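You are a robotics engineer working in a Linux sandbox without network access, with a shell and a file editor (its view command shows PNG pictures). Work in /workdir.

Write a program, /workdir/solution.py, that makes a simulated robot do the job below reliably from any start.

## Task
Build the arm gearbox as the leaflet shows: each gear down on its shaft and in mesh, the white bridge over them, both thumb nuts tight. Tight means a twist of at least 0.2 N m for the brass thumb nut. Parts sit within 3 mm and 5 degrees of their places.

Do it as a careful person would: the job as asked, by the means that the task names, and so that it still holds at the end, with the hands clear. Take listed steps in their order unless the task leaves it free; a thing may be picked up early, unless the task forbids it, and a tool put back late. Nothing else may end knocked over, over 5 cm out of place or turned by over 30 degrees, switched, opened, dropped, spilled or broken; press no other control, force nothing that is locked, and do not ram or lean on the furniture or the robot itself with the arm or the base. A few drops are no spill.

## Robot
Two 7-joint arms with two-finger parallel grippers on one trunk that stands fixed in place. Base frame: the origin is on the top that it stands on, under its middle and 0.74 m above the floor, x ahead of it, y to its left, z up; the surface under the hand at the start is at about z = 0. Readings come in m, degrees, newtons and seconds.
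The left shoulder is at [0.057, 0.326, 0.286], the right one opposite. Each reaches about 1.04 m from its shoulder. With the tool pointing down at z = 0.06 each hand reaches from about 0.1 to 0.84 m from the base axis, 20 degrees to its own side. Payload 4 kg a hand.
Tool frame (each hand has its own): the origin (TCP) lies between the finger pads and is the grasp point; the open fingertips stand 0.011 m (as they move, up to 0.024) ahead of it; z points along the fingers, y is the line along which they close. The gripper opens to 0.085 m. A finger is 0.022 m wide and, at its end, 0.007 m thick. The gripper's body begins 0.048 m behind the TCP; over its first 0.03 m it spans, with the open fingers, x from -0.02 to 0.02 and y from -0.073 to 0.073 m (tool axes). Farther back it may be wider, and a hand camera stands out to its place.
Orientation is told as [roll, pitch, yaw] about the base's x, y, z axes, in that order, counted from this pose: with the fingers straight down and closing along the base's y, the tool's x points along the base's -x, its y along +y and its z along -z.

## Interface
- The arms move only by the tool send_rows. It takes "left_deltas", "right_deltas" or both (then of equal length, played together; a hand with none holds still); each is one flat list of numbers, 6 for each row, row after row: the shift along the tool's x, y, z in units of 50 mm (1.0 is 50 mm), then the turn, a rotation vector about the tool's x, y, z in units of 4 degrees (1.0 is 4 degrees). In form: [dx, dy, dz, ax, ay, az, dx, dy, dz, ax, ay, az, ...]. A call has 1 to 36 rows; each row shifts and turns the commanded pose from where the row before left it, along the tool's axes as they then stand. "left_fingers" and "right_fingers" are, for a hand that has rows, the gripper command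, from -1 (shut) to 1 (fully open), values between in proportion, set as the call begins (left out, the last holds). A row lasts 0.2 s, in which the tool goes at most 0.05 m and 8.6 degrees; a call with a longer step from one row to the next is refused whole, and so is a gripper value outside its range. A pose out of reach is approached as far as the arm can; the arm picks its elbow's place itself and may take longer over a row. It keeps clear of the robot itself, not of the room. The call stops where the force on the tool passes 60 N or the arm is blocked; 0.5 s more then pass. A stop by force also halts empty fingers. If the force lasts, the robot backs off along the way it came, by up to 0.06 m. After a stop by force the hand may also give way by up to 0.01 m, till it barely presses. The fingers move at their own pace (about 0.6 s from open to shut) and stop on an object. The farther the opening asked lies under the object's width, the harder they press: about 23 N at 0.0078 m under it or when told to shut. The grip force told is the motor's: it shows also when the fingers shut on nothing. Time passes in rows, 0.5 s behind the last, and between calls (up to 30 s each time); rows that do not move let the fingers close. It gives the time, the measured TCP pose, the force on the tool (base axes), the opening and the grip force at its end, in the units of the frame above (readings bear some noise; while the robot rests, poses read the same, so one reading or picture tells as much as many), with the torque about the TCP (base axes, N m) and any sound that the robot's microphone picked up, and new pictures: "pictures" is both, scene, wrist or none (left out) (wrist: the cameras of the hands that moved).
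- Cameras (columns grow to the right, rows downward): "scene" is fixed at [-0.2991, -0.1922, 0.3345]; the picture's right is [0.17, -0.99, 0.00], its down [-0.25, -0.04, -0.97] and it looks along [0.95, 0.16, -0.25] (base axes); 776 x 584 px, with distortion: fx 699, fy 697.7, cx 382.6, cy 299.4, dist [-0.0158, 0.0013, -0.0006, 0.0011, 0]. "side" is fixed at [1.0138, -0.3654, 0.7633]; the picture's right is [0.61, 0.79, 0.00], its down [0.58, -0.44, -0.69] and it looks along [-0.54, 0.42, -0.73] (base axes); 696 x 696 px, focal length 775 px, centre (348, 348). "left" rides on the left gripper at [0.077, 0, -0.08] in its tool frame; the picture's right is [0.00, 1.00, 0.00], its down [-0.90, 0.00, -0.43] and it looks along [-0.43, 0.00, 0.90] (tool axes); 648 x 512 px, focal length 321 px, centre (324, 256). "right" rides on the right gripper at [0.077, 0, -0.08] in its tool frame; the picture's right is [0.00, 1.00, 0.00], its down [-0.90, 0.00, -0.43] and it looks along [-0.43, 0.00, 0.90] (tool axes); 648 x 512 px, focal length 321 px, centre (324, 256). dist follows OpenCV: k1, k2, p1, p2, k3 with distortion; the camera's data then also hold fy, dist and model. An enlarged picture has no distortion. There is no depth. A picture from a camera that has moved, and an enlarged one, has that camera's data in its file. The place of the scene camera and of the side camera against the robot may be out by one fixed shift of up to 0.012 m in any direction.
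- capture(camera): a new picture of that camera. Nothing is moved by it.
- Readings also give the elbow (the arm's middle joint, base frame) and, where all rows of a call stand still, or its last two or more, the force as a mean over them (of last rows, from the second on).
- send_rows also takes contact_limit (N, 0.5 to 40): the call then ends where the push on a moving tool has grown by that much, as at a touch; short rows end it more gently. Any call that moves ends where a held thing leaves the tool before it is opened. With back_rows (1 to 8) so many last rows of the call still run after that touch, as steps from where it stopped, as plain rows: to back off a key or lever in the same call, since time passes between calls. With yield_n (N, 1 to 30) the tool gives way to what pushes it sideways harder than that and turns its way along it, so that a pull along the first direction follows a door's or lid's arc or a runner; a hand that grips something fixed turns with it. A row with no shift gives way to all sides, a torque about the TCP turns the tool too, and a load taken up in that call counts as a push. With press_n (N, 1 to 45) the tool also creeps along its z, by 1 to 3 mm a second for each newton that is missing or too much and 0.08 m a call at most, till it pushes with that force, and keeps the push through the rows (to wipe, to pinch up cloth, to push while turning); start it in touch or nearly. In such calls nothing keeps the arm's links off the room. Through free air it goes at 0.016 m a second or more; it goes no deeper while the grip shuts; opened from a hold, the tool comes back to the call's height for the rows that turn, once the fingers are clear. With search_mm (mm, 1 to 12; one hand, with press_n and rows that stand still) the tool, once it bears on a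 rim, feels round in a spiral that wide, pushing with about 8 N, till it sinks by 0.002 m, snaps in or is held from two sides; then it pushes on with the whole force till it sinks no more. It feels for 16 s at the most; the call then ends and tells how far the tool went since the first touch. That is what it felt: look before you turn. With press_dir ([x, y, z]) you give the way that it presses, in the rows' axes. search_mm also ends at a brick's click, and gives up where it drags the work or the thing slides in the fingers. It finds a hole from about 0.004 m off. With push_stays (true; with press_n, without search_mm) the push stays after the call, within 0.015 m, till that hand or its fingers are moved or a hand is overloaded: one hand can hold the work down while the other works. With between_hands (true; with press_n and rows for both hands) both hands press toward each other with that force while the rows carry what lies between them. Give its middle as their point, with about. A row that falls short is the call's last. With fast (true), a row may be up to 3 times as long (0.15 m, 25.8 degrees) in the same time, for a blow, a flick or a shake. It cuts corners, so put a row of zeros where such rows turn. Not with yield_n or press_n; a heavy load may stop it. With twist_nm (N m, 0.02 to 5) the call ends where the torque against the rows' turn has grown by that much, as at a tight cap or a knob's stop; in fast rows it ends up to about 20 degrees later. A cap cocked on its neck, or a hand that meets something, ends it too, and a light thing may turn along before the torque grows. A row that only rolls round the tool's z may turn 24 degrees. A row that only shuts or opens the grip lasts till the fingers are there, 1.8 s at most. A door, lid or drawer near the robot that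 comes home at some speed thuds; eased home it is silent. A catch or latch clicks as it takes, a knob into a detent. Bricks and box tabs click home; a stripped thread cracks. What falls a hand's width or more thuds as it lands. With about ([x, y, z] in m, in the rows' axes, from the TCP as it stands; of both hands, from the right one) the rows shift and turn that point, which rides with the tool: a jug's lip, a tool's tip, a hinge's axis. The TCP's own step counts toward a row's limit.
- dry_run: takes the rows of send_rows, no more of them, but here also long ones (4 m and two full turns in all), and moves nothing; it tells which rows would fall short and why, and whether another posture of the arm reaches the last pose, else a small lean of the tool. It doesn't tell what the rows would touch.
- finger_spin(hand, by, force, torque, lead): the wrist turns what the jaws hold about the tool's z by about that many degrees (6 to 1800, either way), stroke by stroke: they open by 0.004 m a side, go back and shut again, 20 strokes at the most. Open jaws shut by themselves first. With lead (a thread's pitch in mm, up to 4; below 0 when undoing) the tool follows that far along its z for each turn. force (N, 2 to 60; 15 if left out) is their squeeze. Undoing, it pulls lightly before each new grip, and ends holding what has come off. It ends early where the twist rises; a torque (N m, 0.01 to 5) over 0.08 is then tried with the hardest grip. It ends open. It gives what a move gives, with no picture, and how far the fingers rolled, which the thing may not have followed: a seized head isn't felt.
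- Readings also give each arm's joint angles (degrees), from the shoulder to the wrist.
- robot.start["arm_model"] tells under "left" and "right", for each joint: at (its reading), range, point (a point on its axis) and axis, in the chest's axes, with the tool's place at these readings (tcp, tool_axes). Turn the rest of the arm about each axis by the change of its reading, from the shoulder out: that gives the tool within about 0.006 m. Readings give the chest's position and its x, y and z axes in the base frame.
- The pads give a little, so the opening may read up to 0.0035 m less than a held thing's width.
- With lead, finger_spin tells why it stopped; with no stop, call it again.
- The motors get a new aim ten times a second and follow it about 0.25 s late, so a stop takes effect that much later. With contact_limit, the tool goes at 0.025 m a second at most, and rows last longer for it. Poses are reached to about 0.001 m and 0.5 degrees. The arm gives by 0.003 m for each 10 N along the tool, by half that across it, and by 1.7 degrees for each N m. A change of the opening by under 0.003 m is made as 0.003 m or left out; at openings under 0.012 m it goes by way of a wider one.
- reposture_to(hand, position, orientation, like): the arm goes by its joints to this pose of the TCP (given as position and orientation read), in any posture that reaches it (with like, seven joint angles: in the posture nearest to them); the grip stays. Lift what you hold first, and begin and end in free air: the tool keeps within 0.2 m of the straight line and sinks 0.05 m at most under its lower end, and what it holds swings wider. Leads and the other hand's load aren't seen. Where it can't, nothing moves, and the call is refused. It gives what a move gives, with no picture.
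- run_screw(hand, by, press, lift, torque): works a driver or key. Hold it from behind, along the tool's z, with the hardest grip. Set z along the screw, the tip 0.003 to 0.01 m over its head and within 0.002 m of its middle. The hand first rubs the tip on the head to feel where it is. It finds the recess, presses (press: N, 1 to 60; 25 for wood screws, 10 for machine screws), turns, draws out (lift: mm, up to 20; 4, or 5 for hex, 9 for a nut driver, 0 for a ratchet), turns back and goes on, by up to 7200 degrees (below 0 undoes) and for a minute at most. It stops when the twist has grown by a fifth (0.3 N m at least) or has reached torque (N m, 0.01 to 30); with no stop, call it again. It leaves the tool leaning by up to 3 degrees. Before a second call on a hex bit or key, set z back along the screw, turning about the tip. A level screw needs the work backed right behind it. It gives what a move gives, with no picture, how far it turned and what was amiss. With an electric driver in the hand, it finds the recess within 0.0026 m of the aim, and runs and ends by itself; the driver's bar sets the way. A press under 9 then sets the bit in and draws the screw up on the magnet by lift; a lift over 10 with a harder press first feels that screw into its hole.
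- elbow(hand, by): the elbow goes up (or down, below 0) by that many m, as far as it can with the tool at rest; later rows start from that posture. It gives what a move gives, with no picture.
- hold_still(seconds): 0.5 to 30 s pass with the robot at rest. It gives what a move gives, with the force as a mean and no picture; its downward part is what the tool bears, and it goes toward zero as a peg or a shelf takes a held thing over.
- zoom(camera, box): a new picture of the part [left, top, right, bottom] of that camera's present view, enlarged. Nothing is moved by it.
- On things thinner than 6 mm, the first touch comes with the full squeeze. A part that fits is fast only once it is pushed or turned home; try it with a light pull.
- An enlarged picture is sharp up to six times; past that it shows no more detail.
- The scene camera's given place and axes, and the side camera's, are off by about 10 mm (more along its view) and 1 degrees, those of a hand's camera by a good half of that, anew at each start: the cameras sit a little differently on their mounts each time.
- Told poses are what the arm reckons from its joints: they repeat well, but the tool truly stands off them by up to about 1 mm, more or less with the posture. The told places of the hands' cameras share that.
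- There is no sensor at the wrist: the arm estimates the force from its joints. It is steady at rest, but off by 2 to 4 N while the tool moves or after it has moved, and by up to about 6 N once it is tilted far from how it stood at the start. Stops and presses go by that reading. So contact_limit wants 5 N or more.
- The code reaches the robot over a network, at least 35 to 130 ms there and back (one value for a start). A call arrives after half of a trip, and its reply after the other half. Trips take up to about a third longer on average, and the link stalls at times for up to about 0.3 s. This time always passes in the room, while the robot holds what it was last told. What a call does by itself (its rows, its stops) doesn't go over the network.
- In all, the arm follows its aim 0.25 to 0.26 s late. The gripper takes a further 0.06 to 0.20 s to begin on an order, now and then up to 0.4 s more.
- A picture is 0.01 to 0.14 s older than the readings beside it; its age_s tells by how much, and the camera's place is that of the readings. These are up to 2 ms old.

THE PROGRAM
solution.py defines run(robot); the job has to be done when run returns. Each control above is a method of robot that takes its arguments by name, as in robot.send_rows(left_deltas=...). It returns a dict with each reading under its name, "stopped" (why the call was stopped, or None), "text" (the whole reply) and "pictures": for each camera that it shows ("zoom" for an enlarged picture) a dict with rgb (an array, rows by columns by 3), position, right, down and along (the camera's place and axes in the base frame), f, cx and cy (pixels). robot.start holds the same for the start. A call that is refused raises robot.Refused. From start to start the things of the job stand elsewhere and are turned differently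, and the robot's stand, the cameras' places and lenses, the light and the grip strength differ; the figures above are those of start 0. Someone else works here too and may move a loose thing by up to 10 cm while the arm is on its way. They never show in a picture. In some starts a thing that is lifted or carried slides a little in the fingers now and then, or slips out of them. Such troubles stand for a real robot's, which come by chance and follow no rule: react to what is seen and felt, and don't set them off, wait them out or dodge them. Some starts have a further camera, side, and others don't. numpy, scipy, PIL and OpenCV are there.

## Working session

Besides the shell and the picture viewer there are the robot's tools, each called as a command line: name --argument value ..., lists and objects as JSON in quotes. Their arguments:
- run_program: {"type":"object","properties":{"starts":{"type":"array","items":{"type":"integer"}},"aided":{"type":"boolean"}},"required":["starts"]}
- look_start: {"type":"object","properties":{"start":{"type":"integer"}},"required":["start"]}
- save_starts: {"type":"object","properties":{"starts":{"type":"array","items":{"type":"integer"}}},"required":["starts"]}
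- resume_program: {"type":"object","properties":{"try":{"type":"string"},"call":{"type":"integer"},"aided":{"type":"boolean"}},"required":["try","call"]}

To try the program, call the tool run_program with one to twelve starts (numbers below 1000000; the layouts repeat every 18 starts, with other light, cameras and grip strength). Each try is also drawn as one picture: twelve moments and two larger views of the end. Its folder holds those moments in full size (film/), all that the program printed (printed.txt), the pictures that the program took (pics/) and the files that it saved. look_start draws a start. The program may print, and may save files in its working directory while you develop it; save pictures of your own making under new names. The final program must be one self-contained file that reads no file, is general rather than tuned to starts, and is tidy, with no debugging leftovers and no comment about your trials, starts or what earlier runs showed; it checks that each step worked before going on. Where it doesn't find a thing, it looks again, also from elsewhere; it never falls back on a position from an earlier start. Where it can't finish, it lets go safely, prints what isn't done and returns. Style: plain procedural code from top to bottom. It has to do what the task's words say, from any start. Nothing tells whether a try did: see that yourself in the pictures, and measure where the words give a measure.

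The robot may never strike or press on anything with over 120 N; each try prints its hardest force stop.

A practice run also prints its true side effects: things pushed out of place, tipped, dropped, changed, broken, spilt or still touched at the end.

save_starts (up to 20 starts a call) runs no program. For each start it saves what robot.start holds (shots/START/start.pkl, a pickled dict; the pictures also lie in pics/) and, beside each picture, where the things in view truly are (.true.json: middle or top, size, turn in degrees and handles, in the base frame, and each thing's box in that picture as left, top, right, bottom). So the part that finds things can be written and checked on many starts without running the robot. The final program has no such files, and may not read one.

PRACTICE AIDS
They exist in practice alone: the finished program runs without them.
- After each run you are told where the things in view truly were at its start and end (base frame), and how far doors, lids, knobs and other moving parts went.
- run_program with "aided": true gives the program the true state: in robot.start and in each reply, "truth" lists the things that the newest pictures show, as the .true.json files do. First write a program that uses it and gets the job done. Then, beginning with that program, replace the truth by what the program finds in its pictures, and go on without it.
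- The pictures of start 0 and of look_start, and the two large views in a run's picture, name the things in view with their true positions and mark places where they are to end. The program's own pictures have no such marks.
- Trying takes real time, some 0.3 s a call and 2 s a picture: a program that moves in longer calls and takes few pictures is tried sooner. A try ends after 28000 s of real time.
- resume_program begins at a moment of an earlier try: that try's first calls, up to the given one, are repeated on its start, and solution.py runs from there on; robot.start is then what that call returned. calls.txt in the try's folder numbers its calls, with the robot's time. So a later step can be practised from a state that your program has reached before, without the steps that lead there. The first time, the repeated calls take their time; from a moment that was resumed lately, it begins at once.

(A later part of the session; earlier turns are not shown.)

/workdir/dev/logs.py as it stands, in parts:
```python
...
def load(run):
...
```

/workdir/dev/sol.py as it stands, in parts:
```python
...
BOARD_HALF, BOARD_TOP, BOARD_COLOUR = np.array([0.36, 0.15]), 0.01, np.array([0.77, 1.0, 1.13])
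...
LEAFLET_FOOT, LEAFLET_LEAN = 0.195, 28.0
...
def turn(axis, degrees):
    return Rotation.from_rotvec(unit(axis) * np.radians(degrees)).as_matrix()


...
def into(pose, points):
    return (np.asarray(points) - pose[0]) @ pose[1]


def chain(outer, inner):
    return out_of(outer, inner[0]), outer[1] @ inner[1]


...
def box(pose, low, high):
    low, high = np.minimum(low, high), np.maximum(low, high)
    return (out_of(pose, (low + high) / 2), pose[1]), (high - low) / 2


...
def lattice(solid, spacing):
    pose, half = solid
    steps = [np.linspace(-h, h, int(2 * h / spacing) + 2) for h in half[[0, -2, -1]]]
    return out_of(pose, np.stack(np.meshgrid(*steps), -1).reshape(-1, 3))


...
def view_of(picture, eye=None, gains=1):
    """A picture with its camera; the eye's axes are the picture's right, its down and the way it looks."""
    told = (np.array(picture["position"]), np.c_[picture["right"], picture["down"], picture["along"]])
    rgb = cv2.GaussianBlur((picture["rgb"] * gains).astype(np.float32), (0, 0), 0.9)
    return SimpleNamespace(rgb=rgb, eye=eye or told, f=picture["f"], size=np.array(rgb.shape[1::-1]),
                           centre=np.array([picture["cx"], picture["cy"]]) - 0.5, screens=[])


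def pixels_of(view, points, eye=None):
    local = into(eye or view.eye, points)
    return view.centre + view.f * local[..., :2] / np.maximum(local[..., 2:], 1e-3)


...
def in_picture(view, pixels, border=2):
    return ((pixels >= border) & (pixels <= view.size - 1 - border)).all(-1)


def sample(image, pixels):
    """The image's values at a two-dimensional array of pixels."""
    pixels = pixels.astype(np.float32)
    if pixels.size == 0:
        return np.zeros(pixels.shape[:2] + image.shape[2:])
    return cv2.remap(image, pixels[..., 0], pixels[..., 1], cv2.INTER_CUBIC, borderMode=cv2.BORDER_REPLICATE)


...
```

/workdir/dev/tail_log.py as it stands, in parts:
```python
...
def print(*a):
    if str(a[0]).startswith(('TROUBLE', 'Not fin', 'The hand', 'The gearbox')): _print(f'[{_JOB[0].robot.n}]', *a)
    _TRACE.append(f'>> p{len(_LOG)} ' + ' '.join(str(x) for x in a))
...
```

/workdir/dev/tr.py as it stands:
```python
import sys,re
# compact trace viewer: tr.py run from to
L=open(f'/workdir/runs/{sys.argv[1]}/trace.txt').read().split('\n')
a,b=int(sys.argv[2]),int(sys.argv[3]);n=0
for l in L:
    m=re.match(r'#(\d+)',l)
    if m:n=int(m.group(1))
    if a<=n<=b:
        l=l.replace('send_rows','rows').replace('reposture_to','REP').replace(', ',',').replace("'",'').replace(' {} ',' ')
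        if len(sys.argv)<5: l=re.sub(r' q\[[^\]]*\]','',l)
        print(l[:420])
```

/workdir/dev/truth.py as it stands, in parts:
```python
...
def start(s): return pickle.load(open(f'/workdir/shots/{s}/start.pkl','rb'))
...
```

```bash
cd /workdir && for s in "023_start2 467 473" "023_start4 495 500" "023_start6 202 207" "023_start6 412 417"; do python3 dev/tr.py $s q | sed 's/press_dir: \[[^]]*\]//'; echo; done
```

```text
#467 p110 t=762.4 rows left at [0.3256,-0.1702,0.1597] [0.3,0.1,-163.3] F[0.7,-0.1,-0.2] T[-0.09,0.14,0.24] gap 0.0261 34.3 q[62,42,1,73,0,65,-78] 
#468 p110 t=764.9 rows left {contact_limit: 6.0} at [0.3254,-0.1712,0.1474] [0.3,0.6,-163.3] F[0.1,-0.1,0.7] T[-0.03,0.03,0.15] gap 0.0261 33.1 q[63,42,1,74,0,63,-79] ["stopped in row 10 (left hand): the force on the tool changed by as much as was asked; the commanded pose now lies on the rows line,as far along as the tool got"]
>> p110 thumb nut held at [0.5 0.1 7.6]
#469 p110 t=781.5 rows left {press_n: 7,,search_mm: 3} at [0.3173,-0.1731,0.1455] [0.5,0.3,-163.5] F[1.8,-0.2,8.2] T[0.12,0.24,-0.07] gap 0.0261 33.5 q[63,42,1,75,0,62,-79] [the left tool went since the first touch: [-0.008,-0.0017,-0.0018]]
>> p110 thumb nut held at [ 2.3 -8.1  5.7]
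#470 p110 t=786.2 rows left {press_n: 6,} at [0.3171,-0.1735,0.145] [0.5,0.1,46.3] F[-2.1,-1.7,3.4] T[0.03,0.17,0.04] gap 0.0261 33.8 q[45,48,-36,73,28,68,52] 
#471 p110 t=788.2 rows left {left_fingers: -0.10352941176470587} at [0.3171,-0.1735,0.1449] [0.5,0.1,46.3] F[0.8,-1.1,-0.6] T[0.13,0.2,0.03] gap 0.0384 0.0 q[45,48,-36,73,28,68,52] 
#472 p110 t=789.4 rows left at [0.3197,-0.1725,0.1812] [0.7,0.0,46.3] F[0.8,-1.6,-0.1] T[0.07,0.05,-0.08] gap 0.0384 0.0 q[45,46,-37,69,26,74,53] 
>> p110 TROUBLE the left hand did not get there (the hand fell short)

#495 p100 t=1022.1 rows right {right_fingers: -1.0} at [0.6226,-0.0315,0.1409] [0.1,-0.3,-75.9] F[1.8,2.1,1.9] T[-0.25,0.21,0.07] gap 0.0269 33.1 q[28,53,0,54,0,73,76] 
#496 p100 t=1027.3 rows right {press_n: 6,,twist_nm: 0.45} at [0.6223,-0.032,0.1371] [0.1,0.2,-123.6] F[3.3,1.2,-0.1] T[-0.19,0.57,0.18] gap 0.0262 32.5 q[32,53,9,55,-8,73,33] [stopped in row 18 (right hand): the torque grew by the amount asked; the commanded pose is now the measured one]
#497 p100 t=1034.3 rows right {press_n: 6,,twist_nm: 0.45} at [0.6227,-0.0316,0.1355] [-0.1,0.0,161.9] F[1.2,0.3,11.0] T[-0.27,0.39,0.15] gap 0.0259 32.9 q[37,54,24,55,-20,74,-35] 
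#498 p100 t=1036.0 rows right {right_fingers: -0.1082352941176471} at [0.6227,-0.0316,0.1354] [-0.1,0.1,161.8] F[0.8,0.9,-1.1] T[-0.22,0.31,0.1] gap 0.0381 0.0 q[37,54,24,55,-20,74,-35] 
#499 p100 t=1037.2 rows right at [0.6224,-0.0324,0.1716] [-0.1,0.1,161.2] F[1.4,0.7,0.1] T[-0.26,0.31,-0.05] gap 0.0381 0.0 q[37,52,24,52,-19,79,-37] 
>> p100 TROUBLE the right hand did not get there (the hand fell short)

#202 p48 t=311.1 rows left {contact_limit: 6.0} at [0.2698,-0.0938,0.1438] [-0.8,0.8,89.3] F[0.4,-0.3,-1.2] T[0.01,0.17,0.1] gap 0.0232 34.1 q[61,32,-4,96,3,51,24] 
>> p48 yellow gear held at [ 3.1 -0.5 35.7]
#203 p48 t=315.8 rows left {press_n: 6,} at [0.27,-0.0964,0.1121] [-1.1,0.9,89.4] F[-0.8,-4.7,0.6] T[0.28,0.18,-0.05] gap 0.0232 34.3 q[61,34,-5,98,4,46,23] 
>> p48 yellow gear held at [ 5.8 -0.1  4. ]
#204 p48 t=320.6 rows left {press_n: 6,} at [0.2701,-0.0965,0.1081] [-1.1,1.0,89.2] F[-1.5,-1.6,7.8] T[0.03,-0.05,-0.05] gap 0.0232 34.3 q[60,35,-6,98,5,46,22] 
>> p48 yellow gear held at [ 5.9 -0.  -0. ]
#205 p48 t=322.3 rows left {left_fingers: -0.17176470588235315} at [0.27,-0.0965,0.1081] [-1.1,1.0,89.2] F[-0.6,0.1,-0.8] T[0.01,-0.01,-0.07] gap 0.0351 0.0 q[60,35,-6,98,5,46,22] 
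#206 p48 t=323.5 rows left at [0.2692,-0.0933,0.1433] [-1.1,1.0,89.2] F[-0.1,0.1,-1.2] T[-0.05,0.08,0.05] gap 0.0351 0.1 q[60,31,-6,97,5,51,23] 
>> p48 TROUBLE the left hand did not get there (the hand fell short)

#412 p94 t=731.2 rows left at [0.2741,-0.17,0.1617] [0.8,-12.6,-164.9] F[0.0,-1.6,-1.2] T[0.36,0.4,0.18] gap 0.0267 33.8 q[60,40,1,76,-14,66,-69] 
#413 p94 t=733.9 rows left {contact_limit: 6.0} at [0.2741,-0.1703,0.1479] [0.7,-12.6,-164.9] F[0.4,-1.1,-0.3] T[0.24,0.19,-0.1] gap 0.0267 33.8 q[60,41,1,77,-14,65,-68] ["stopped in row 11 (left hand): the force on the tool changed by as much as was asked; the commanded pose now lies on the rows line,as far along as the tool got"]
>> p94 thumb nut held at [ 0.2 -0.2  6. ]
>> p94 thumb nut held at [ 0.2 -0.2  6. ]
#414 p94 t=738.6 rows left {press_n: 6,} at [0.2676,-0.1746,0.1475] [0.5,-12.7,45.8] F[0.0,1.8,7.6] T[0.3,0.32,0.1] gap 0.0267 33.8 q[61,47,-25,70,29,76,44] 
#415 p94 t=740.2 rows left {left_fingers: -0.08941176470588241} at [0.2675,-0.1746,0.1475] [0.5,-12.7,45.8] F[0.9,-0.6,0.8] T[0.22,0.27,0.06] gap 0.0389 0.0 q[61,47,-25,70,29,76,44] 
#416 p94 t=741.3 rows left at [0.2624,-0.1807,0.1827] [0.5,-12.7,45.3] F[-1.1,-1.0,0.7] T[0.33,0.12,-0.23] gap 0.0389 0.1 q[62,46,-25,66,28,81,46] 
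>> p94 TROUBLE the left hand did not get there (the hand fell short)
```

```bash
cd /workdir && python3 dev/tr.py 023_start6 170 203 | sed 's/press_dir: \[[^]]*\]//; s/ T\[[^]]*\]//' | cut -c1-250
```

```text
#170 p40 t=258.2 REP left at [0.3318,-0.1033,0.1796] [0.1,-0.2,130.2] F[-1.7,-1.3,-0.7] gap 0.0848 0.0 
#175 p42 t=262.3 REP left at [0.4388,-0.0132,0.1798] [0.1,-0.2,130.1] F[-0.9,0.2,-0.8] gap 0.0848 0.0 
>> p44 yellow gear at [ 0.4002 -0.0745  0.0096],tilted 0 (0.96)
#180 p44 t=267.9 REP left at [0.4,-0.0752,0.1804] [-0.1,0.0,135.0] F[0.8,-1.0,-0.6] gap 0.0848 0.1 
#181 p44 t=269.3 rows left {left_fingers: 0.011764705882352677} at [0.4,-0.0745,0.0829] [-0.1,0.1,135.0] F[0.2,-1.6,0.2] gap 0.0432 0.0 
>> p45 yellow gear before the fingers: off by [-0.3 -0.9 -0.1] mm (0.93)
#184 p45 t=273.2 rows left {contact_limit: 6.0} at [0.3993,-0.0752,0.0434] [-0.1,0.1,135.0] F[0.2,0.4,0.0] gap 0.0432 0.1 
#185 p45 t=274.6 rows left {left_fingers: -1.0} at [0.3991,-0.0754,0.0438] [-0.2,0.2,135.0] F[0.2,0.4,0.8] gap 0.0232 33.8 
#186 p45 t=275.6 rows left at [0.3993,-0.0749,0.0685] [-0.1,0.2,135.0] F[0.8,-0.1,-1.1] gap 0.0232 33.7 
#187 p45 t=276.9 rows left at [0.3988,-0.0748,0.1803] [-0.1,0.1,135.0] F[-0.1,-0.7,-0.4] gap 0.0232 34.1 
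>> p46 yellow gear in the fingers: slid [0.3 0.3 0.6] mm,turned [-0.4 -0.7  0. ] (0.91)
#190 p46 t=280.6 REP left at [0.2688,-0.0468,0.1838] [-0.6,0.7,90.4] F[0.2,-1.0,-1.4] gap 0.0232 34.1 
>> p47 frame moved [-5.5  0.1  0. ] mm,0.0 (0.45)
#193 p47 t=282.8 REP left at [0.2701,-0.0911,0.1797] [-0.6,0.6,90.5] F[0.0,0.6,-0.7] gap 0.0232 34.2 
#194 p47 t=283.6 rows left at [0.2703,-0.0908,0.1686] [-0.6,0.7,90.5] F[-0.5,0.7,1.4] gap 0.0232 33.7 
>> p48 yellow gear in the fingers: slid [ 0.1  0.  -0. ] mm,turned [-0.   0.4 -0. ] (0.91)
#197 p48 t=285.7 rows left at [0.2704,-0.0911,0.1548] [-0.6,0.7,90.5] F[-0.5,1.2,1.6] gap 0.0232 33.6 
#198 p48 t=288.2 rows left {contact_limit: 6.0} at [0.2701,-0.0907,0.1436] [-0.6,0.7,90.5] F[-0.5,-0.5,1.8] gap 0.0232 33.7 ["stopped in row 9 (left hand): the force on the tool changed by as much as was asked; the commanded pose now lies on the rows
>> p48 yellow gear held at [-0.  -0.3 35.5]
#199 p48 t=305.3 rows left {press_n: 7,,search_mm: 3} at [0.2701,-0.0942,0.1434] [-0.9,0.7,89.5] F[1.5,-1.2,6.7] gap 0.0232 34.1 [the left tool went since the first touch: [-0.0003,-0.003,-0.0001]]
>> p48 yellow gear held at [ 3.5 -0.1 35.3]
#201 p48 t=309.5 rows left {contact_limit: 7} at [0.2677,-0.0928,0.1516] [-0.4,0.2,90.3] F[0.2,0.0,-0.9] gap 0.0232 33.8 
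#202 p48 t=311.1 rows left {contact_limit: 6.0} at [0.2698,-0.0938,0.1438] [-0.8,0.8,89.3] F[0.4,-0.3,-1.2] gap 0.0232 34.1 
>> p48 yellow gear held at [ 3.1 -0.5 35.7]
#203 p48 t=315.8 rows left {press_n: 6,} at [0.27,-0.0964,0.1121] [-1.1,0.9,89.4] F[-0.8,-4.7,0.6] gap 0.0232 34.3 
>> p48 yellow gear held at [ 5.8 -0.1  4. ]
```

```bash
cd /workdir && python3 - <<'EOF'
import re,glob,numpy as np
for f in sorted(glob.glob('runs/023_*/trace.txt')):
    t=open(f).read()
    fm=[(np.hypot(*[float(x) for x in m[0].split()[:2]]),float(m[1]),float(m[2])) for m in re.findall(r'frame moved \[(.*?)\] mm, (\S+) \((.*?)\)',t)]
    print(f[5:15],' '.join(f'{a:.1f}/{b:.1f}/{c*100:.0f}' for a,b,c in fm))
    print('   insp',' '.join(f"{m[0][:2]}{float(m[1].split()[2]):.1f}/{m[2][2:]}" for m in re.findall(r'p\d+ (\w+)[ \w]* inspected: \[(.*?)\] mm \((.*?)\)',t)))
    print('   hand',' '.join(f"{m[0][:2]}{m[1][2:]}" for m in re.findall(r'p\d+ (\w+)[ \w]* in the fingers.*\((.*?)\)',t)))
    print('   spin',' | '.join(m for m in re.findall(r"fingers rolled: (.*)\]",t)).replace("', 'strokes:",'').replace("', 'stopped: the twist at the wrist rose to the torque asked for",' S').replace("'",''))
    print('   pull',' '.join((re.search(r'stopped in row (\d+)',l) or [0,'-'])[1] for l in t.split('\n') if 'twist_nm' in l), re.findall(r"twist_nm.*gap \S+ (\S+)",t)[:1])
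EOF
```

```text
023_start0 0.4/0.1/66 0.1/-0.0/70 0.1/0.1/70 0.1/-0.1/71 9.7/-0.6/41 0.3/-0.0/58 0.8/0.0/67 10.9/-2.3/31 0.5/-0.1/67 0.2/0.0/60 0.2/-0.0/63 0.2/0.1/78 0.2/0.0/87 0.2/-0.1/89 0.2/0.1/89 0.6/0.0/90 0.0/-0.0/92 0.4/-0.1/92 0.2/0.1/91 0.2/0.0/94 0.2/-0.0/91 0.2/-0.0/91 0.4/-0.0/92 0.1/0.1/91 0.1/-0.1/91 0.3/0.0/93 0.2/-0.1/91 0.7/-0.0/92 0.3/-0.1/92 0.5/0.1/91
   insp pi-0.4/81 bl-1.0/72 ye-0.7/77 gr-0.5/80 br-0.4/83 th5.9/85 th3.2/85 th0.6/85 th4.9/86 th3.0/88 th-0.1/87
   hand pi82 pi88 bl91 bl91 ye91 ye91 gr89 gr90 br95 br95 th94 th93 th94 th93
   spin 900.0 6 | 900.0 6 | 900.0 6 | 900.0 6 | 234.0 3 S | 222.0 4 S | 12.0 2 S | 497.0 8 | 2.0 2 S
   pull 21 - 15 - - - - - - - ['23.0']
023_start2 0.4/0.0/72 0.2/0.0/67 0.8/0.1/64 0.4/0.1/68 0.1/-0.2/72 0.6/0.2/68 0.3/-0.0/68 0.2/0.0/68 1.3/-0.4/71 0.1/-0.2/67 0.1/0.1/69 3.7/1.6/82 0.1/-0.0/80 0.2/0.1/80 0.6/0.4/74 7.4/-1.3/91 0.3/0.1/91 0.2/0.1/92 0.3/-0.0/91 0.4/0.0/91 0.2/-0.2/91 0.2/0.1/92 0.1/-0.0/92 0.4/-0.0/92 0.4/-0.3/91 0.1/-0.0/94
   insp pi-0.8/86 bl-0.7/74 ye-0.4/77 gr-0.2/83 br-0.1/79 th5.5/91 th2.7/90 th0.4/91 th5.7/94 th3.3/94 th0.8/92
   hand pi89 pi86 bl91 bl91 ye90 ye90 gr90 gr90 br93 br97 th94 th94 th91 th94
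   spin 900.0 6 | 900.0 6 | 900.0 6 | 900.0 6 | 226.0 3 S | 211.0 3 S | 17.0 2 S | 2.0 2 S
   pull - - 12 - - - 26 20 ['34.2']
023_start4 0.1/-0.0/68 0.2/0.0/65 0.3/0.1/56 0.1/-0.1/66 0.1/0.1/63 0.1/-0.1/70 0.2/0.0/63 0.1/0.0/67 0.3/-0.2/51 0.5/0.2/81 0.4/0.1/85 0.3/-0.0/87 0.1/-0.1/79 0.6/0.1/85 0.1/-0.0/85 0.3/-0.1/91 0.3/-0.0/97 0.1/-0.2/97 0.1/0.0/94 0.2/0.0/91 0.1/-0.1/98 0.1/0.1/93 0.1/-0.0/97 0.1/-0.0/99 0.4/-0.3/96 0.2/-0.0/95 0.2/-0.1/95 0.2/0.0/93
   insp pi-0.2/82 bl-1.1/74 ye-0.6/75 gr-0.4/86 br-0.2/83 th5.8/80 th3.0/80 th0.9/81 th5.2/84 th2.8/82 th0.5/83
   hand pi83 pi84 bl90 bl90 ye91 ye91 gr91 gr91 br95 br96 th94 th94 th93 th94
   spin 900.0 6 | 900.0 6 | 900.0 6 | 900.0 6 | 232.0 3 S | 198.0 3 S | 22.0 2 S | 2.0 2 S | 2.0 2 S
   pull 6 - 7 13 22 - 18 - 15 - ['32.8']
023_start5 0.2/-0.0/60 0.2/0.0/65 0.2/-0.1/63 0.1/0.0/70 0.1/0.1/63 0.1/-0.1/65 9.2/-0.6/38 0.2/0.1/62 0.2/0.1/63 0.4/-0.2/53 0.5/0.0/82 0.2/0.0/74 0.4/-0.1/83 0.2/0.1/85 0.4/0.0/81 0.3/-0.1/83 0.4/-0.0/85 0.4/-0.0/89 0.4/0.1/92 0.3/-0.0/89 0.1/0.0/88 0.1/-0.1/91 0.1/0.0/88 0.4/-0.1/90 0.3/-0.0/90 0.1/0.1/90 0.3/-0.1/90
   insp pi-0.5/82 bl-1.5/71 ye-0.6/80 gr-0.3/87 br0.4/85 th5.5/90 th3.1/86 th0.8/86 th5.6/89 th2.6/92 th0.7/87
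   hand pi87 pi87 bl91 bl91 ye91 ye91 gr90 gr90 br94 br96 th89 th94 th94 th94
   spin 900.0 6 | 900.0 6 | 900.0 6 | 900.0 6 | 211.0 3 S | 222.0 3 S | 1.0 2 S | 2.0 2 S
   pull 22 4 4 4 4 3 6 4 ['39.6']
023_start6 0.4/0.5/65 0.4/0.1/70 0.2/-0.1/65 0.2/0.1/63 5.5/0.0/45 5.3/0.0/65 8.1/0.0/42 0.2/0.0/68 0.4/-0.1/65 0.4/-0.6/54 0.6/0.1/78 0.2/0.0/74 0.4/0.1/79 0.5/-0.0/78 0.3/-0.0/81 0.1/0.5/82 0.1/-0.1/93 0.0/0.1/93 0.2/-0.2/93 0.1/-0.1/97 0.5/0.1/96 0.1/0.1/93 0.2/-0.1/92 0.3/0.1/96 0.1/0.1/96 0.2/-0.1/94 0.2/0.0/94
   insp pi-0.7/82 bl-0.8/72 ye-0.6/74 gr-0.2/78 br-0.4/81 th5.8/91 th3.4/91 th0.9/92 th5.8/92 th3.3/92 th1.2/92
   hand pi74 pi93 pi88 bl83 bl91 ye91 ye91 gr90 gr90 br93 br94 th94 th93 th94 th87
   spin 900.0 6 | 900.0 6 | 900.0 6 | 900.0 6 | 239.0 3 S | 222.0 3 S | 11.0 2 S | 1.0 2 S
   pull 6 - 24 4 7 22 4 - ['34.3']
023_start7 
   insp 
   hand 
   spin 
   pull  []
023_start8 0.2/0.1/65 0.2/-0.0/62 7.0/-0.2/32 0.1/-0.1/71 0.3/0.1/58 0.4/0.1/56 0.2/-0.1/59 0.7/0.1/63 0.2/-0.2/64 0.9/-0.2/44 0.9/0.2/64 0.4/0.1/82 0.1/-0.0/68 0.2/0.1/70 0.3/0.2/73 0.4/-0.0/72 0.4/-0.2/89 0.2/-0.1/91 0.3/0.0/93 0.3/-0.0/92 0.1/-0.0/93 0.1/0.1/96 0.0/0.0/94 0.1/0.0/91 0.2/-0.1/94 0.4/0.0/95 0.0/0.0/93 0.4/0.1/95
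   insp pi-0.0/80 bl-0.7/70 ye-0.5/71 gr-0.4/78 br-0.3/79 th5.3/95 th2.9/95 th0.4/95 th5.5/88 th2.6/86 th0.3/88
   hand pi64 pi81 pi84 bl85 bl91 ye91 ye91 gr90 gr90 br93 br89 th94 th93 th93 th93
   spin 900.0 6 | 900.0 6 | 900.0 6 | 900.0 6 | 222.0 3 S | 218.0 3 S | 0.0 2 S | 0.0 2 S
   pull 4 4 - - 6 10 12 3 ['41.5']
023_start9 0.0/-0.0/70 0.1/0.0/66 0.2/0.3/56 0.1/-0.3/65 0.0/0.2/54 0.1/-0.1/65 0.9/-0.1/75 0.2/-0.1/72 0.6/-0.3/57 0.6/-0.0/74 0.3/0.4/65 0.5/-0.2/67 0.4/0.3/69 0.3/0.1/71 1.1/-0.2/89 0.2/-0.0/97 0.1/0.2/95 0.5/0.1/91 0.3/0.0/96 0.1/-0.0/93 0.3/0.1/91 0.3/-0.1/94 0.3/0.1/90 0.2/-0.0/91 0.2/-0.0/95 0.1/-0.0/96
   insp pi-0.3/83 bl-0.9/68 ye-0.2/70 gr0.0/83 br-0.3/79 th5.1/94 th2.9/92 th0.4/94 th5.5/90 th3.1/89 th0.8/86
   hand pi88 pi85 bl91 bl91 ye91 ye91 gr83 gr91 gr91 br93 br93 th74 th94 th93 th89 th93
   spin 900.0 6 | 900.0 6 | 900.0 6 | 900.0 6 | 239.0 3 S | 211.0 3 S | 2.0 2 S | 1.0 2 S
   pull 5 25 10 4 - 5 4 - ['36.6']
```

```bash
cd /workdir && python3 - <<'EOF'
import re,glob,numpy as np
from scipy.spatial.transform import Rotation as R
out=[]
for f in sorted(glob.glob('runs/023_*/trace.txt')):
    L=[l for l in open(f).read().split('\n') if l.startswith('#')]
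    P=lambda l:[np.array(eval(x)) for x in re.search(r' at (\[.*?\]) (\[.*?\]) F(\[.*?\])',l).groups()]
    for a,b,c in zip(L,L[1:],L[2:]):
        if 'press_n' in a and '_fingers' in b:
            p,o,F=P(a);q,o2,_=P(b);r,_,_=P(c)
            up=R.from_euler('xyz',o2,degrees=True).apply([0,0,.04])
            out.append(f"{'S' if 'stopped' in a else '-'}{F[2]:.0f}:{','.join('%.1f'%x for x in 1000*(r-p-up))}")
print(' '.join(sorted(out)))
EOF
```

```text
-11:-0.2,-0.8,-3.9 -3:2.3,1.2,-3.8 -4:-0.1,-0.6,-1.8 -4:-0.8,0.4,-2.3 -4:-0.8,1.2,-0.9 -4:0.6,-0.8,-2.1 -5:-0.1,0.2,-1.7 -5:-0.4,-0.4,-1.8 -5:-0.7,0.5,-3.7 -5:-1.0,-0.1,-2.5 -5:-1.5,-0.1,-2.9 -5:0.2,0.3,-2.8 -5:0.3,-0.3,-1.4 -5:0.5,0.4,-1.8 -5:0.7,-0.9,-3.8 -5:0.8,-1.3,-2.4 -5:0.9,-0.3,-3.2 -5:1.0,0.5,-2.9 -6:-0.2,-0.3,-3.1 -6:-0.5,-0.4,-2.4 -6:-0.6,-0.3,-3.6 -6:-0.8,-0.3,-3.2 -6:-0.8,-0.5,-1.8 -6:-0.9,1.6,-2.4 -6:0.0,0.1,-2.9 -6:0.0,0.4,-2.4 -6:0.2,0.5,-1.7 -6:0.3,0.3,-2.3 -6:0.4,-0.6,-2.9 -6:0.4,0.0,-2.4 -6:0.5,-0.1,-2.0 -6:0.7,0.2,-2.1 -7:-0.1,0.7,-3.2 -7:-0.4,-0.2,-3.4 -7:-0.5,0.1,-3.5 -7:0.4,0.2,-1.6 -7:1.4,1.3,-2.4 -8:-0.1,2.5,-4.8 -8:-0.5,0.4,-1.8 -8:-1.4,-0.5,-2.3 -8:0.7,0.4,-3.8 -8:0.7,0.5,-2.1 S-0:0.3,-0.2,0.5 S-1:0.3,0.4,-0.3 S-2:0.1,0.3,-0.2 S0:-0.3,-0.2,-0.3 S0:0.2,-0.1,0.1 S1:-0.1,-0.3,0.1 S1:-0.2,0.1,0.0 S1:-1.0,-0.2,0.1 S1:0.3,-0.1,0.2 S2:-0.2,-0.2,0.5 S2:-0.4,0.2,0.7 S2:0.0,0.5,-0.1 S2:0.2,0.4,-0.2 S2:0.3,0.3,0.7
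```

```bash
cd /workdir && python3 - <<'EOF'
import cv2,numpy as np
ims=[cv2.resize(cv2.imread(f'shots/7/pics/{n}'),(620,480)) for n in sorted(__import__('os').listdir('shots/7/pics')) if n.endswith('.png')]
cv2.imwrite('pics/m.png',np.vstack([np.hstack(ims[:2]),np.hstack(ims[2:4])]))
EOF
```

```text
(no output)
```

View /workdir/pics/m.png

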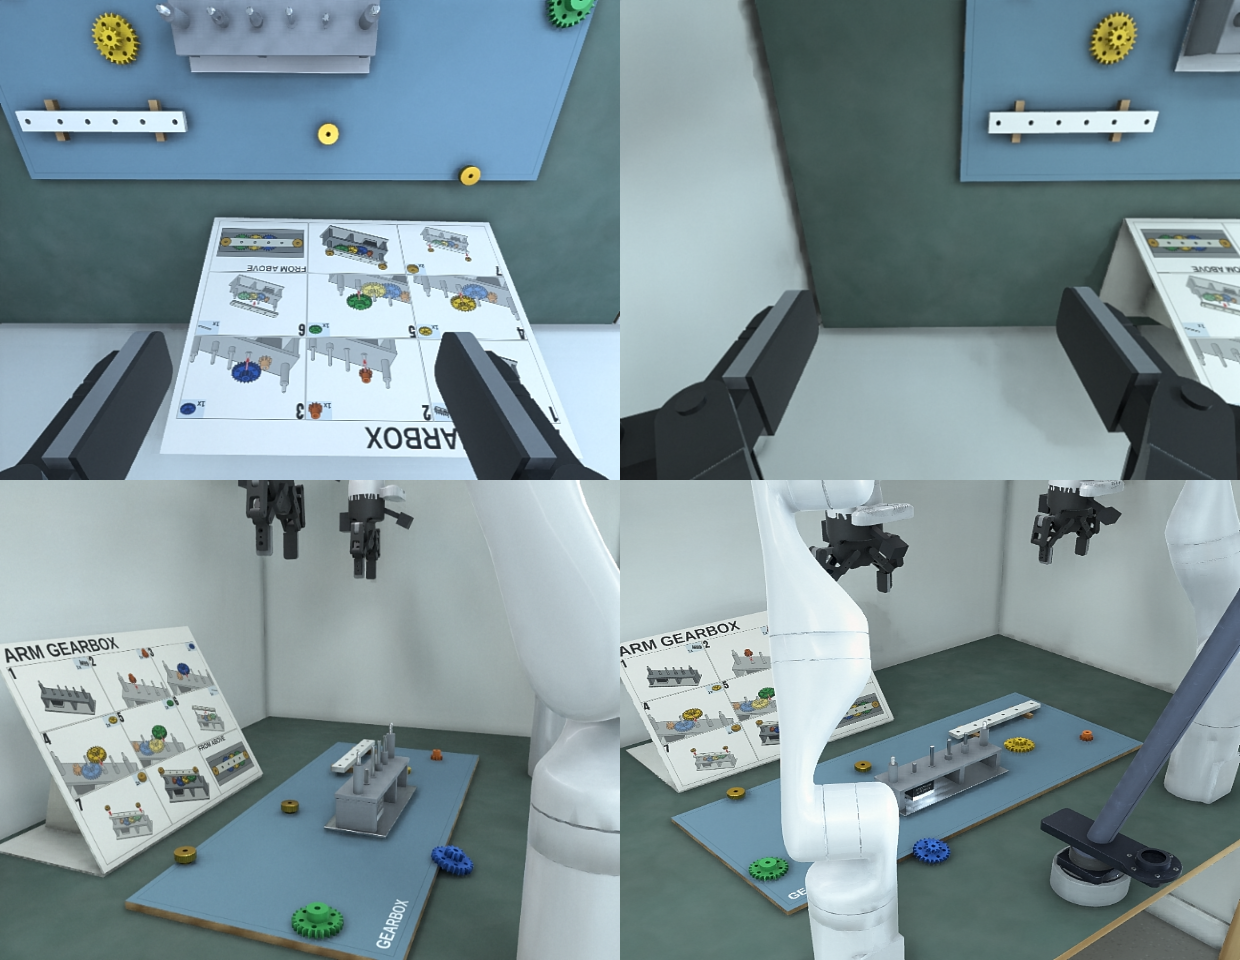

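```bash
cd /workdir/dev && cat > t_board2.py <<'EOF'
import pickle,json,glob,time,sys
from sol import *
def plans(views,new):
    cell, middle = 0.005, np.array([0.45, 0.0, 0.0])
    steps = np.arange(-130, 131) * cell
    grid = np.stack([*np.meshgrid(steps, steps, indexing="ij"), np.full((261, 261), BOARD_TOP)], -1)
    board, table = np.zeros((2, 261, 261), np.float32)
    for view in views:
        pixels = pixels_of(view, middle + grid)
        r, g, b = np.moveaxis(sample(view.rgb, pixels).clip(1), 2, 0)
        blueness = np.where((r < 0.92 * g) & (r > 0.6 * g) & (g > 45) & in_picture(view, pixels), np.log(b / g), 9)
        split = max(np.arange(-0.06, 0.125, 0.01), key=lambda s: sum(np.sqrt((np.abs(blueness - s - step) < 0.03).sum()) for step in (-0.08, 0.08)))
        B= np.abs(blueness - split - 0.11) < 0.09
        T= np.abs(blueness - split + 0.11) < 0.09
        if new and B.any(): T&=g<1.15*np.median(g[B])
        board+=B;table+=T
    return middle+grid,board,table
out=[]
for s in sorted(int(d.split('/')[-1]) for d in glob.glob('/workdir/shots/*')):
    d=pickle.load(open(f'/workdir/shots/{s}/start.pkl','rb'))
    t=[t for f in glob.glob(f'/workdir/shots/{s}/pics/*.true.json') for t in json.load(open(f))['things'] if t['name']=='gearbox board'][0]
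    o=[]
    for new in (0,1):
        G,B,T=plans([view_of(d['pictures'][c]) for c in ['scene','left','right']],new)
        P=into((np.array(t['centre']),turn(Z,t['yaw'])),G)
        S=lambda A,l,w,y:A[(abs(P[...,0])<l/2)&(abs(P[...,1]-y)<w/2)].sum()*.025
        o.append(f"{2*(S(B,.2,.07,.03)-S(B,.2,.07,-.03)):.0f}+{S(T,.2,.12,-.295):.0f}-{S(T,.2,.12,.295):.0f}")
    out.append(f"{s}{'*' if t['yaw']==0 else ''}: "+' '.join(o))
print(' | '.join(out))
EOF
python3 t_board2.py
```

```text
0*: 28+48-1 28+38-1 | 1: 55+2-0 55+2-0 | 2: 6+17-5 6+17-2 | 3: 52+10-0 52+10-0 | 4*: 21+28-1 21+28-1 | 5*: 42+30-1 42+30-1 | 6: 23+9-0 23+7-0 | 7: 30+5-38 30+5-13 | 8: 35+1-23 35+1-7 | 9: 49+2-4 49+2-4 | 10*: 39+47-2 39+47-2 | 11*: 41+56-2 41+56-2 | 12: 46+0-0 46+0-0 | 13: 41+0-0 41+0-0 | 14: 30+10-1 30+10-1 | 15: 56+2-0 56+2-0 | 16: 28+9-1 28+9-1 | 17: 48+17-0 48+17-0 | 18*: 45+42-0 45+42-0 | 19: 48+1-0 48+1-0 | 22*: 35+48-2 35+48-2 | 23*: 42+45-0 42+45-0 | 28*: 31+27-5 31+25-2 | 29*: 45+43-3 45+35-2 | 30: 26+9-5 26+9-2 | 36*: 38+40-1 38+40-1 | 37: 45+19-0 45+19-0 | 39: 56+1-2 56+1-1 | 40*: 32+55-0 32+37-0 | 41*: 20+24-2 20+24-2 | 46*: 38+48-1 38+47-1 | 47*: 41+62-0 41+53-0 | 54*: 41+51-0 41+51-0 | 55: 44+15-0 44+10-0 | 57: 34+16-0 34+16-0 | 58*: 34+48-9 34+39-2 | 59*: 27+24-0 27+24-0 | 60: 64+8-0 64+1-0 | 64*: 33+70-1 33+70-0 | 65*: 36+52-1 36+52-0 | 72*: 51+52-0 51+52-0 | 76*: 37+35-1 37+2-1 | 77*: -1+24-1 -1+24-1 | 82*: 50+57-0 50+10-0 | 83*: 45+64-1 45+60-0 | 101*: 42+59-0 42+25-0 | 118*: 41+33-1 41+33-1 | 139: 54+8-0 54+8-0 | 150: 15+2-1 15+0-1 | 173*: 28+24-1 28+24-1
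```

```bash
cd /workdir/dev && cat > t_board3.py <<'EOF'
import pickle,json,glob,time,sys
from sol import *
def printed(views,board):
    face = chain(board, (LEAFLET_FOOT * Y, turn(X, -LEAFLET_LEAN)))
    points = lattice(box(face, [-0.15, 0, 0.03], [0.15, 0, 0.27]), 0.006)
    total=0
    for view in views:
        grey=view.rgb.min(2)
        paper=cv2.morphologyEx(grey,cv2.MORPH_CLOSE,np.ones((9,9),np.uint8))
        ink=((paper>130)&(grey<0.8*paper)).astype(np.float32)
        pixels=pixels_of(view,points)
        total+=sample(ink,pixels[None,in_picture(view,pixels)]).sum()
    return total/len(points)*100
out=[]
for s in sorted(int(d.split('/')[-1]) for d in glob.glob('/workdir/shots/*')):
    d=pickle.load(open(f'/workdir/shots/{s}/start.pkl','rb'))
    t=[t for f in glob.glob(f'/workdir/shots/{s}/pics/*.true.json') for t in json.load(open(f))['things'] if t['name']=='gearbox board'][0]
    V=[view_of(d['pictures'][c]) for c in ['scene','left','right']]
    out.append(f"{s}{'*' if t['yaw']==0 else ''}: "+'/'.join(f"{printed(V,(np.array(t['centre'])*[1,1,0],turn(Z,t['yaw']+y))):.0f}" for y in (0,180)))
print(' | '.join(out))
EOF
python3 t_board3.py
```

```text
0*: 12/0 | 1: 18/2 | 2: 18/0 | 3: 23/1 | 4*: 12/0 | 5*: 19/0 | 6: 19/0 | 7: 13/0 | 8: 8/0 | 9: 17/0 | 10*: 23/0 | 11*: 15/0 | 12: 7/0 | 13: 8/0 | 14: 9/0 | 15: 13/0 | 16: 17/0 | 17: 11/0 | 18*: 12/-0 | 19: 9/0 | 22*: 16/0 | 23*: 21/0 | 28*: 24/0 | 29*: 26/0 | 30: 16/0 | 36*: 21/0 | 37: 13/0 | 39: 16/1 | 40*: 10/0 | 41*: 19/0 | 46*: 18/0 | 47*: 17/0 | 54*: 11/0 | 55: 14/1 | 57: 11/0 | 58*: 12/0 | 59*: 15/0 | 60: 19/1 | 64*: 11/0 | 65*: 13/0 | 72*: 14/0 | 76*: 23/0 | 77*: 8/0 | 82*: 15/0 | 83*: 21/0 | 101*: 17/1 | 118*: 19/0 | 139: 16/0 | 150: 7/0 | 173*: 16/1
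```

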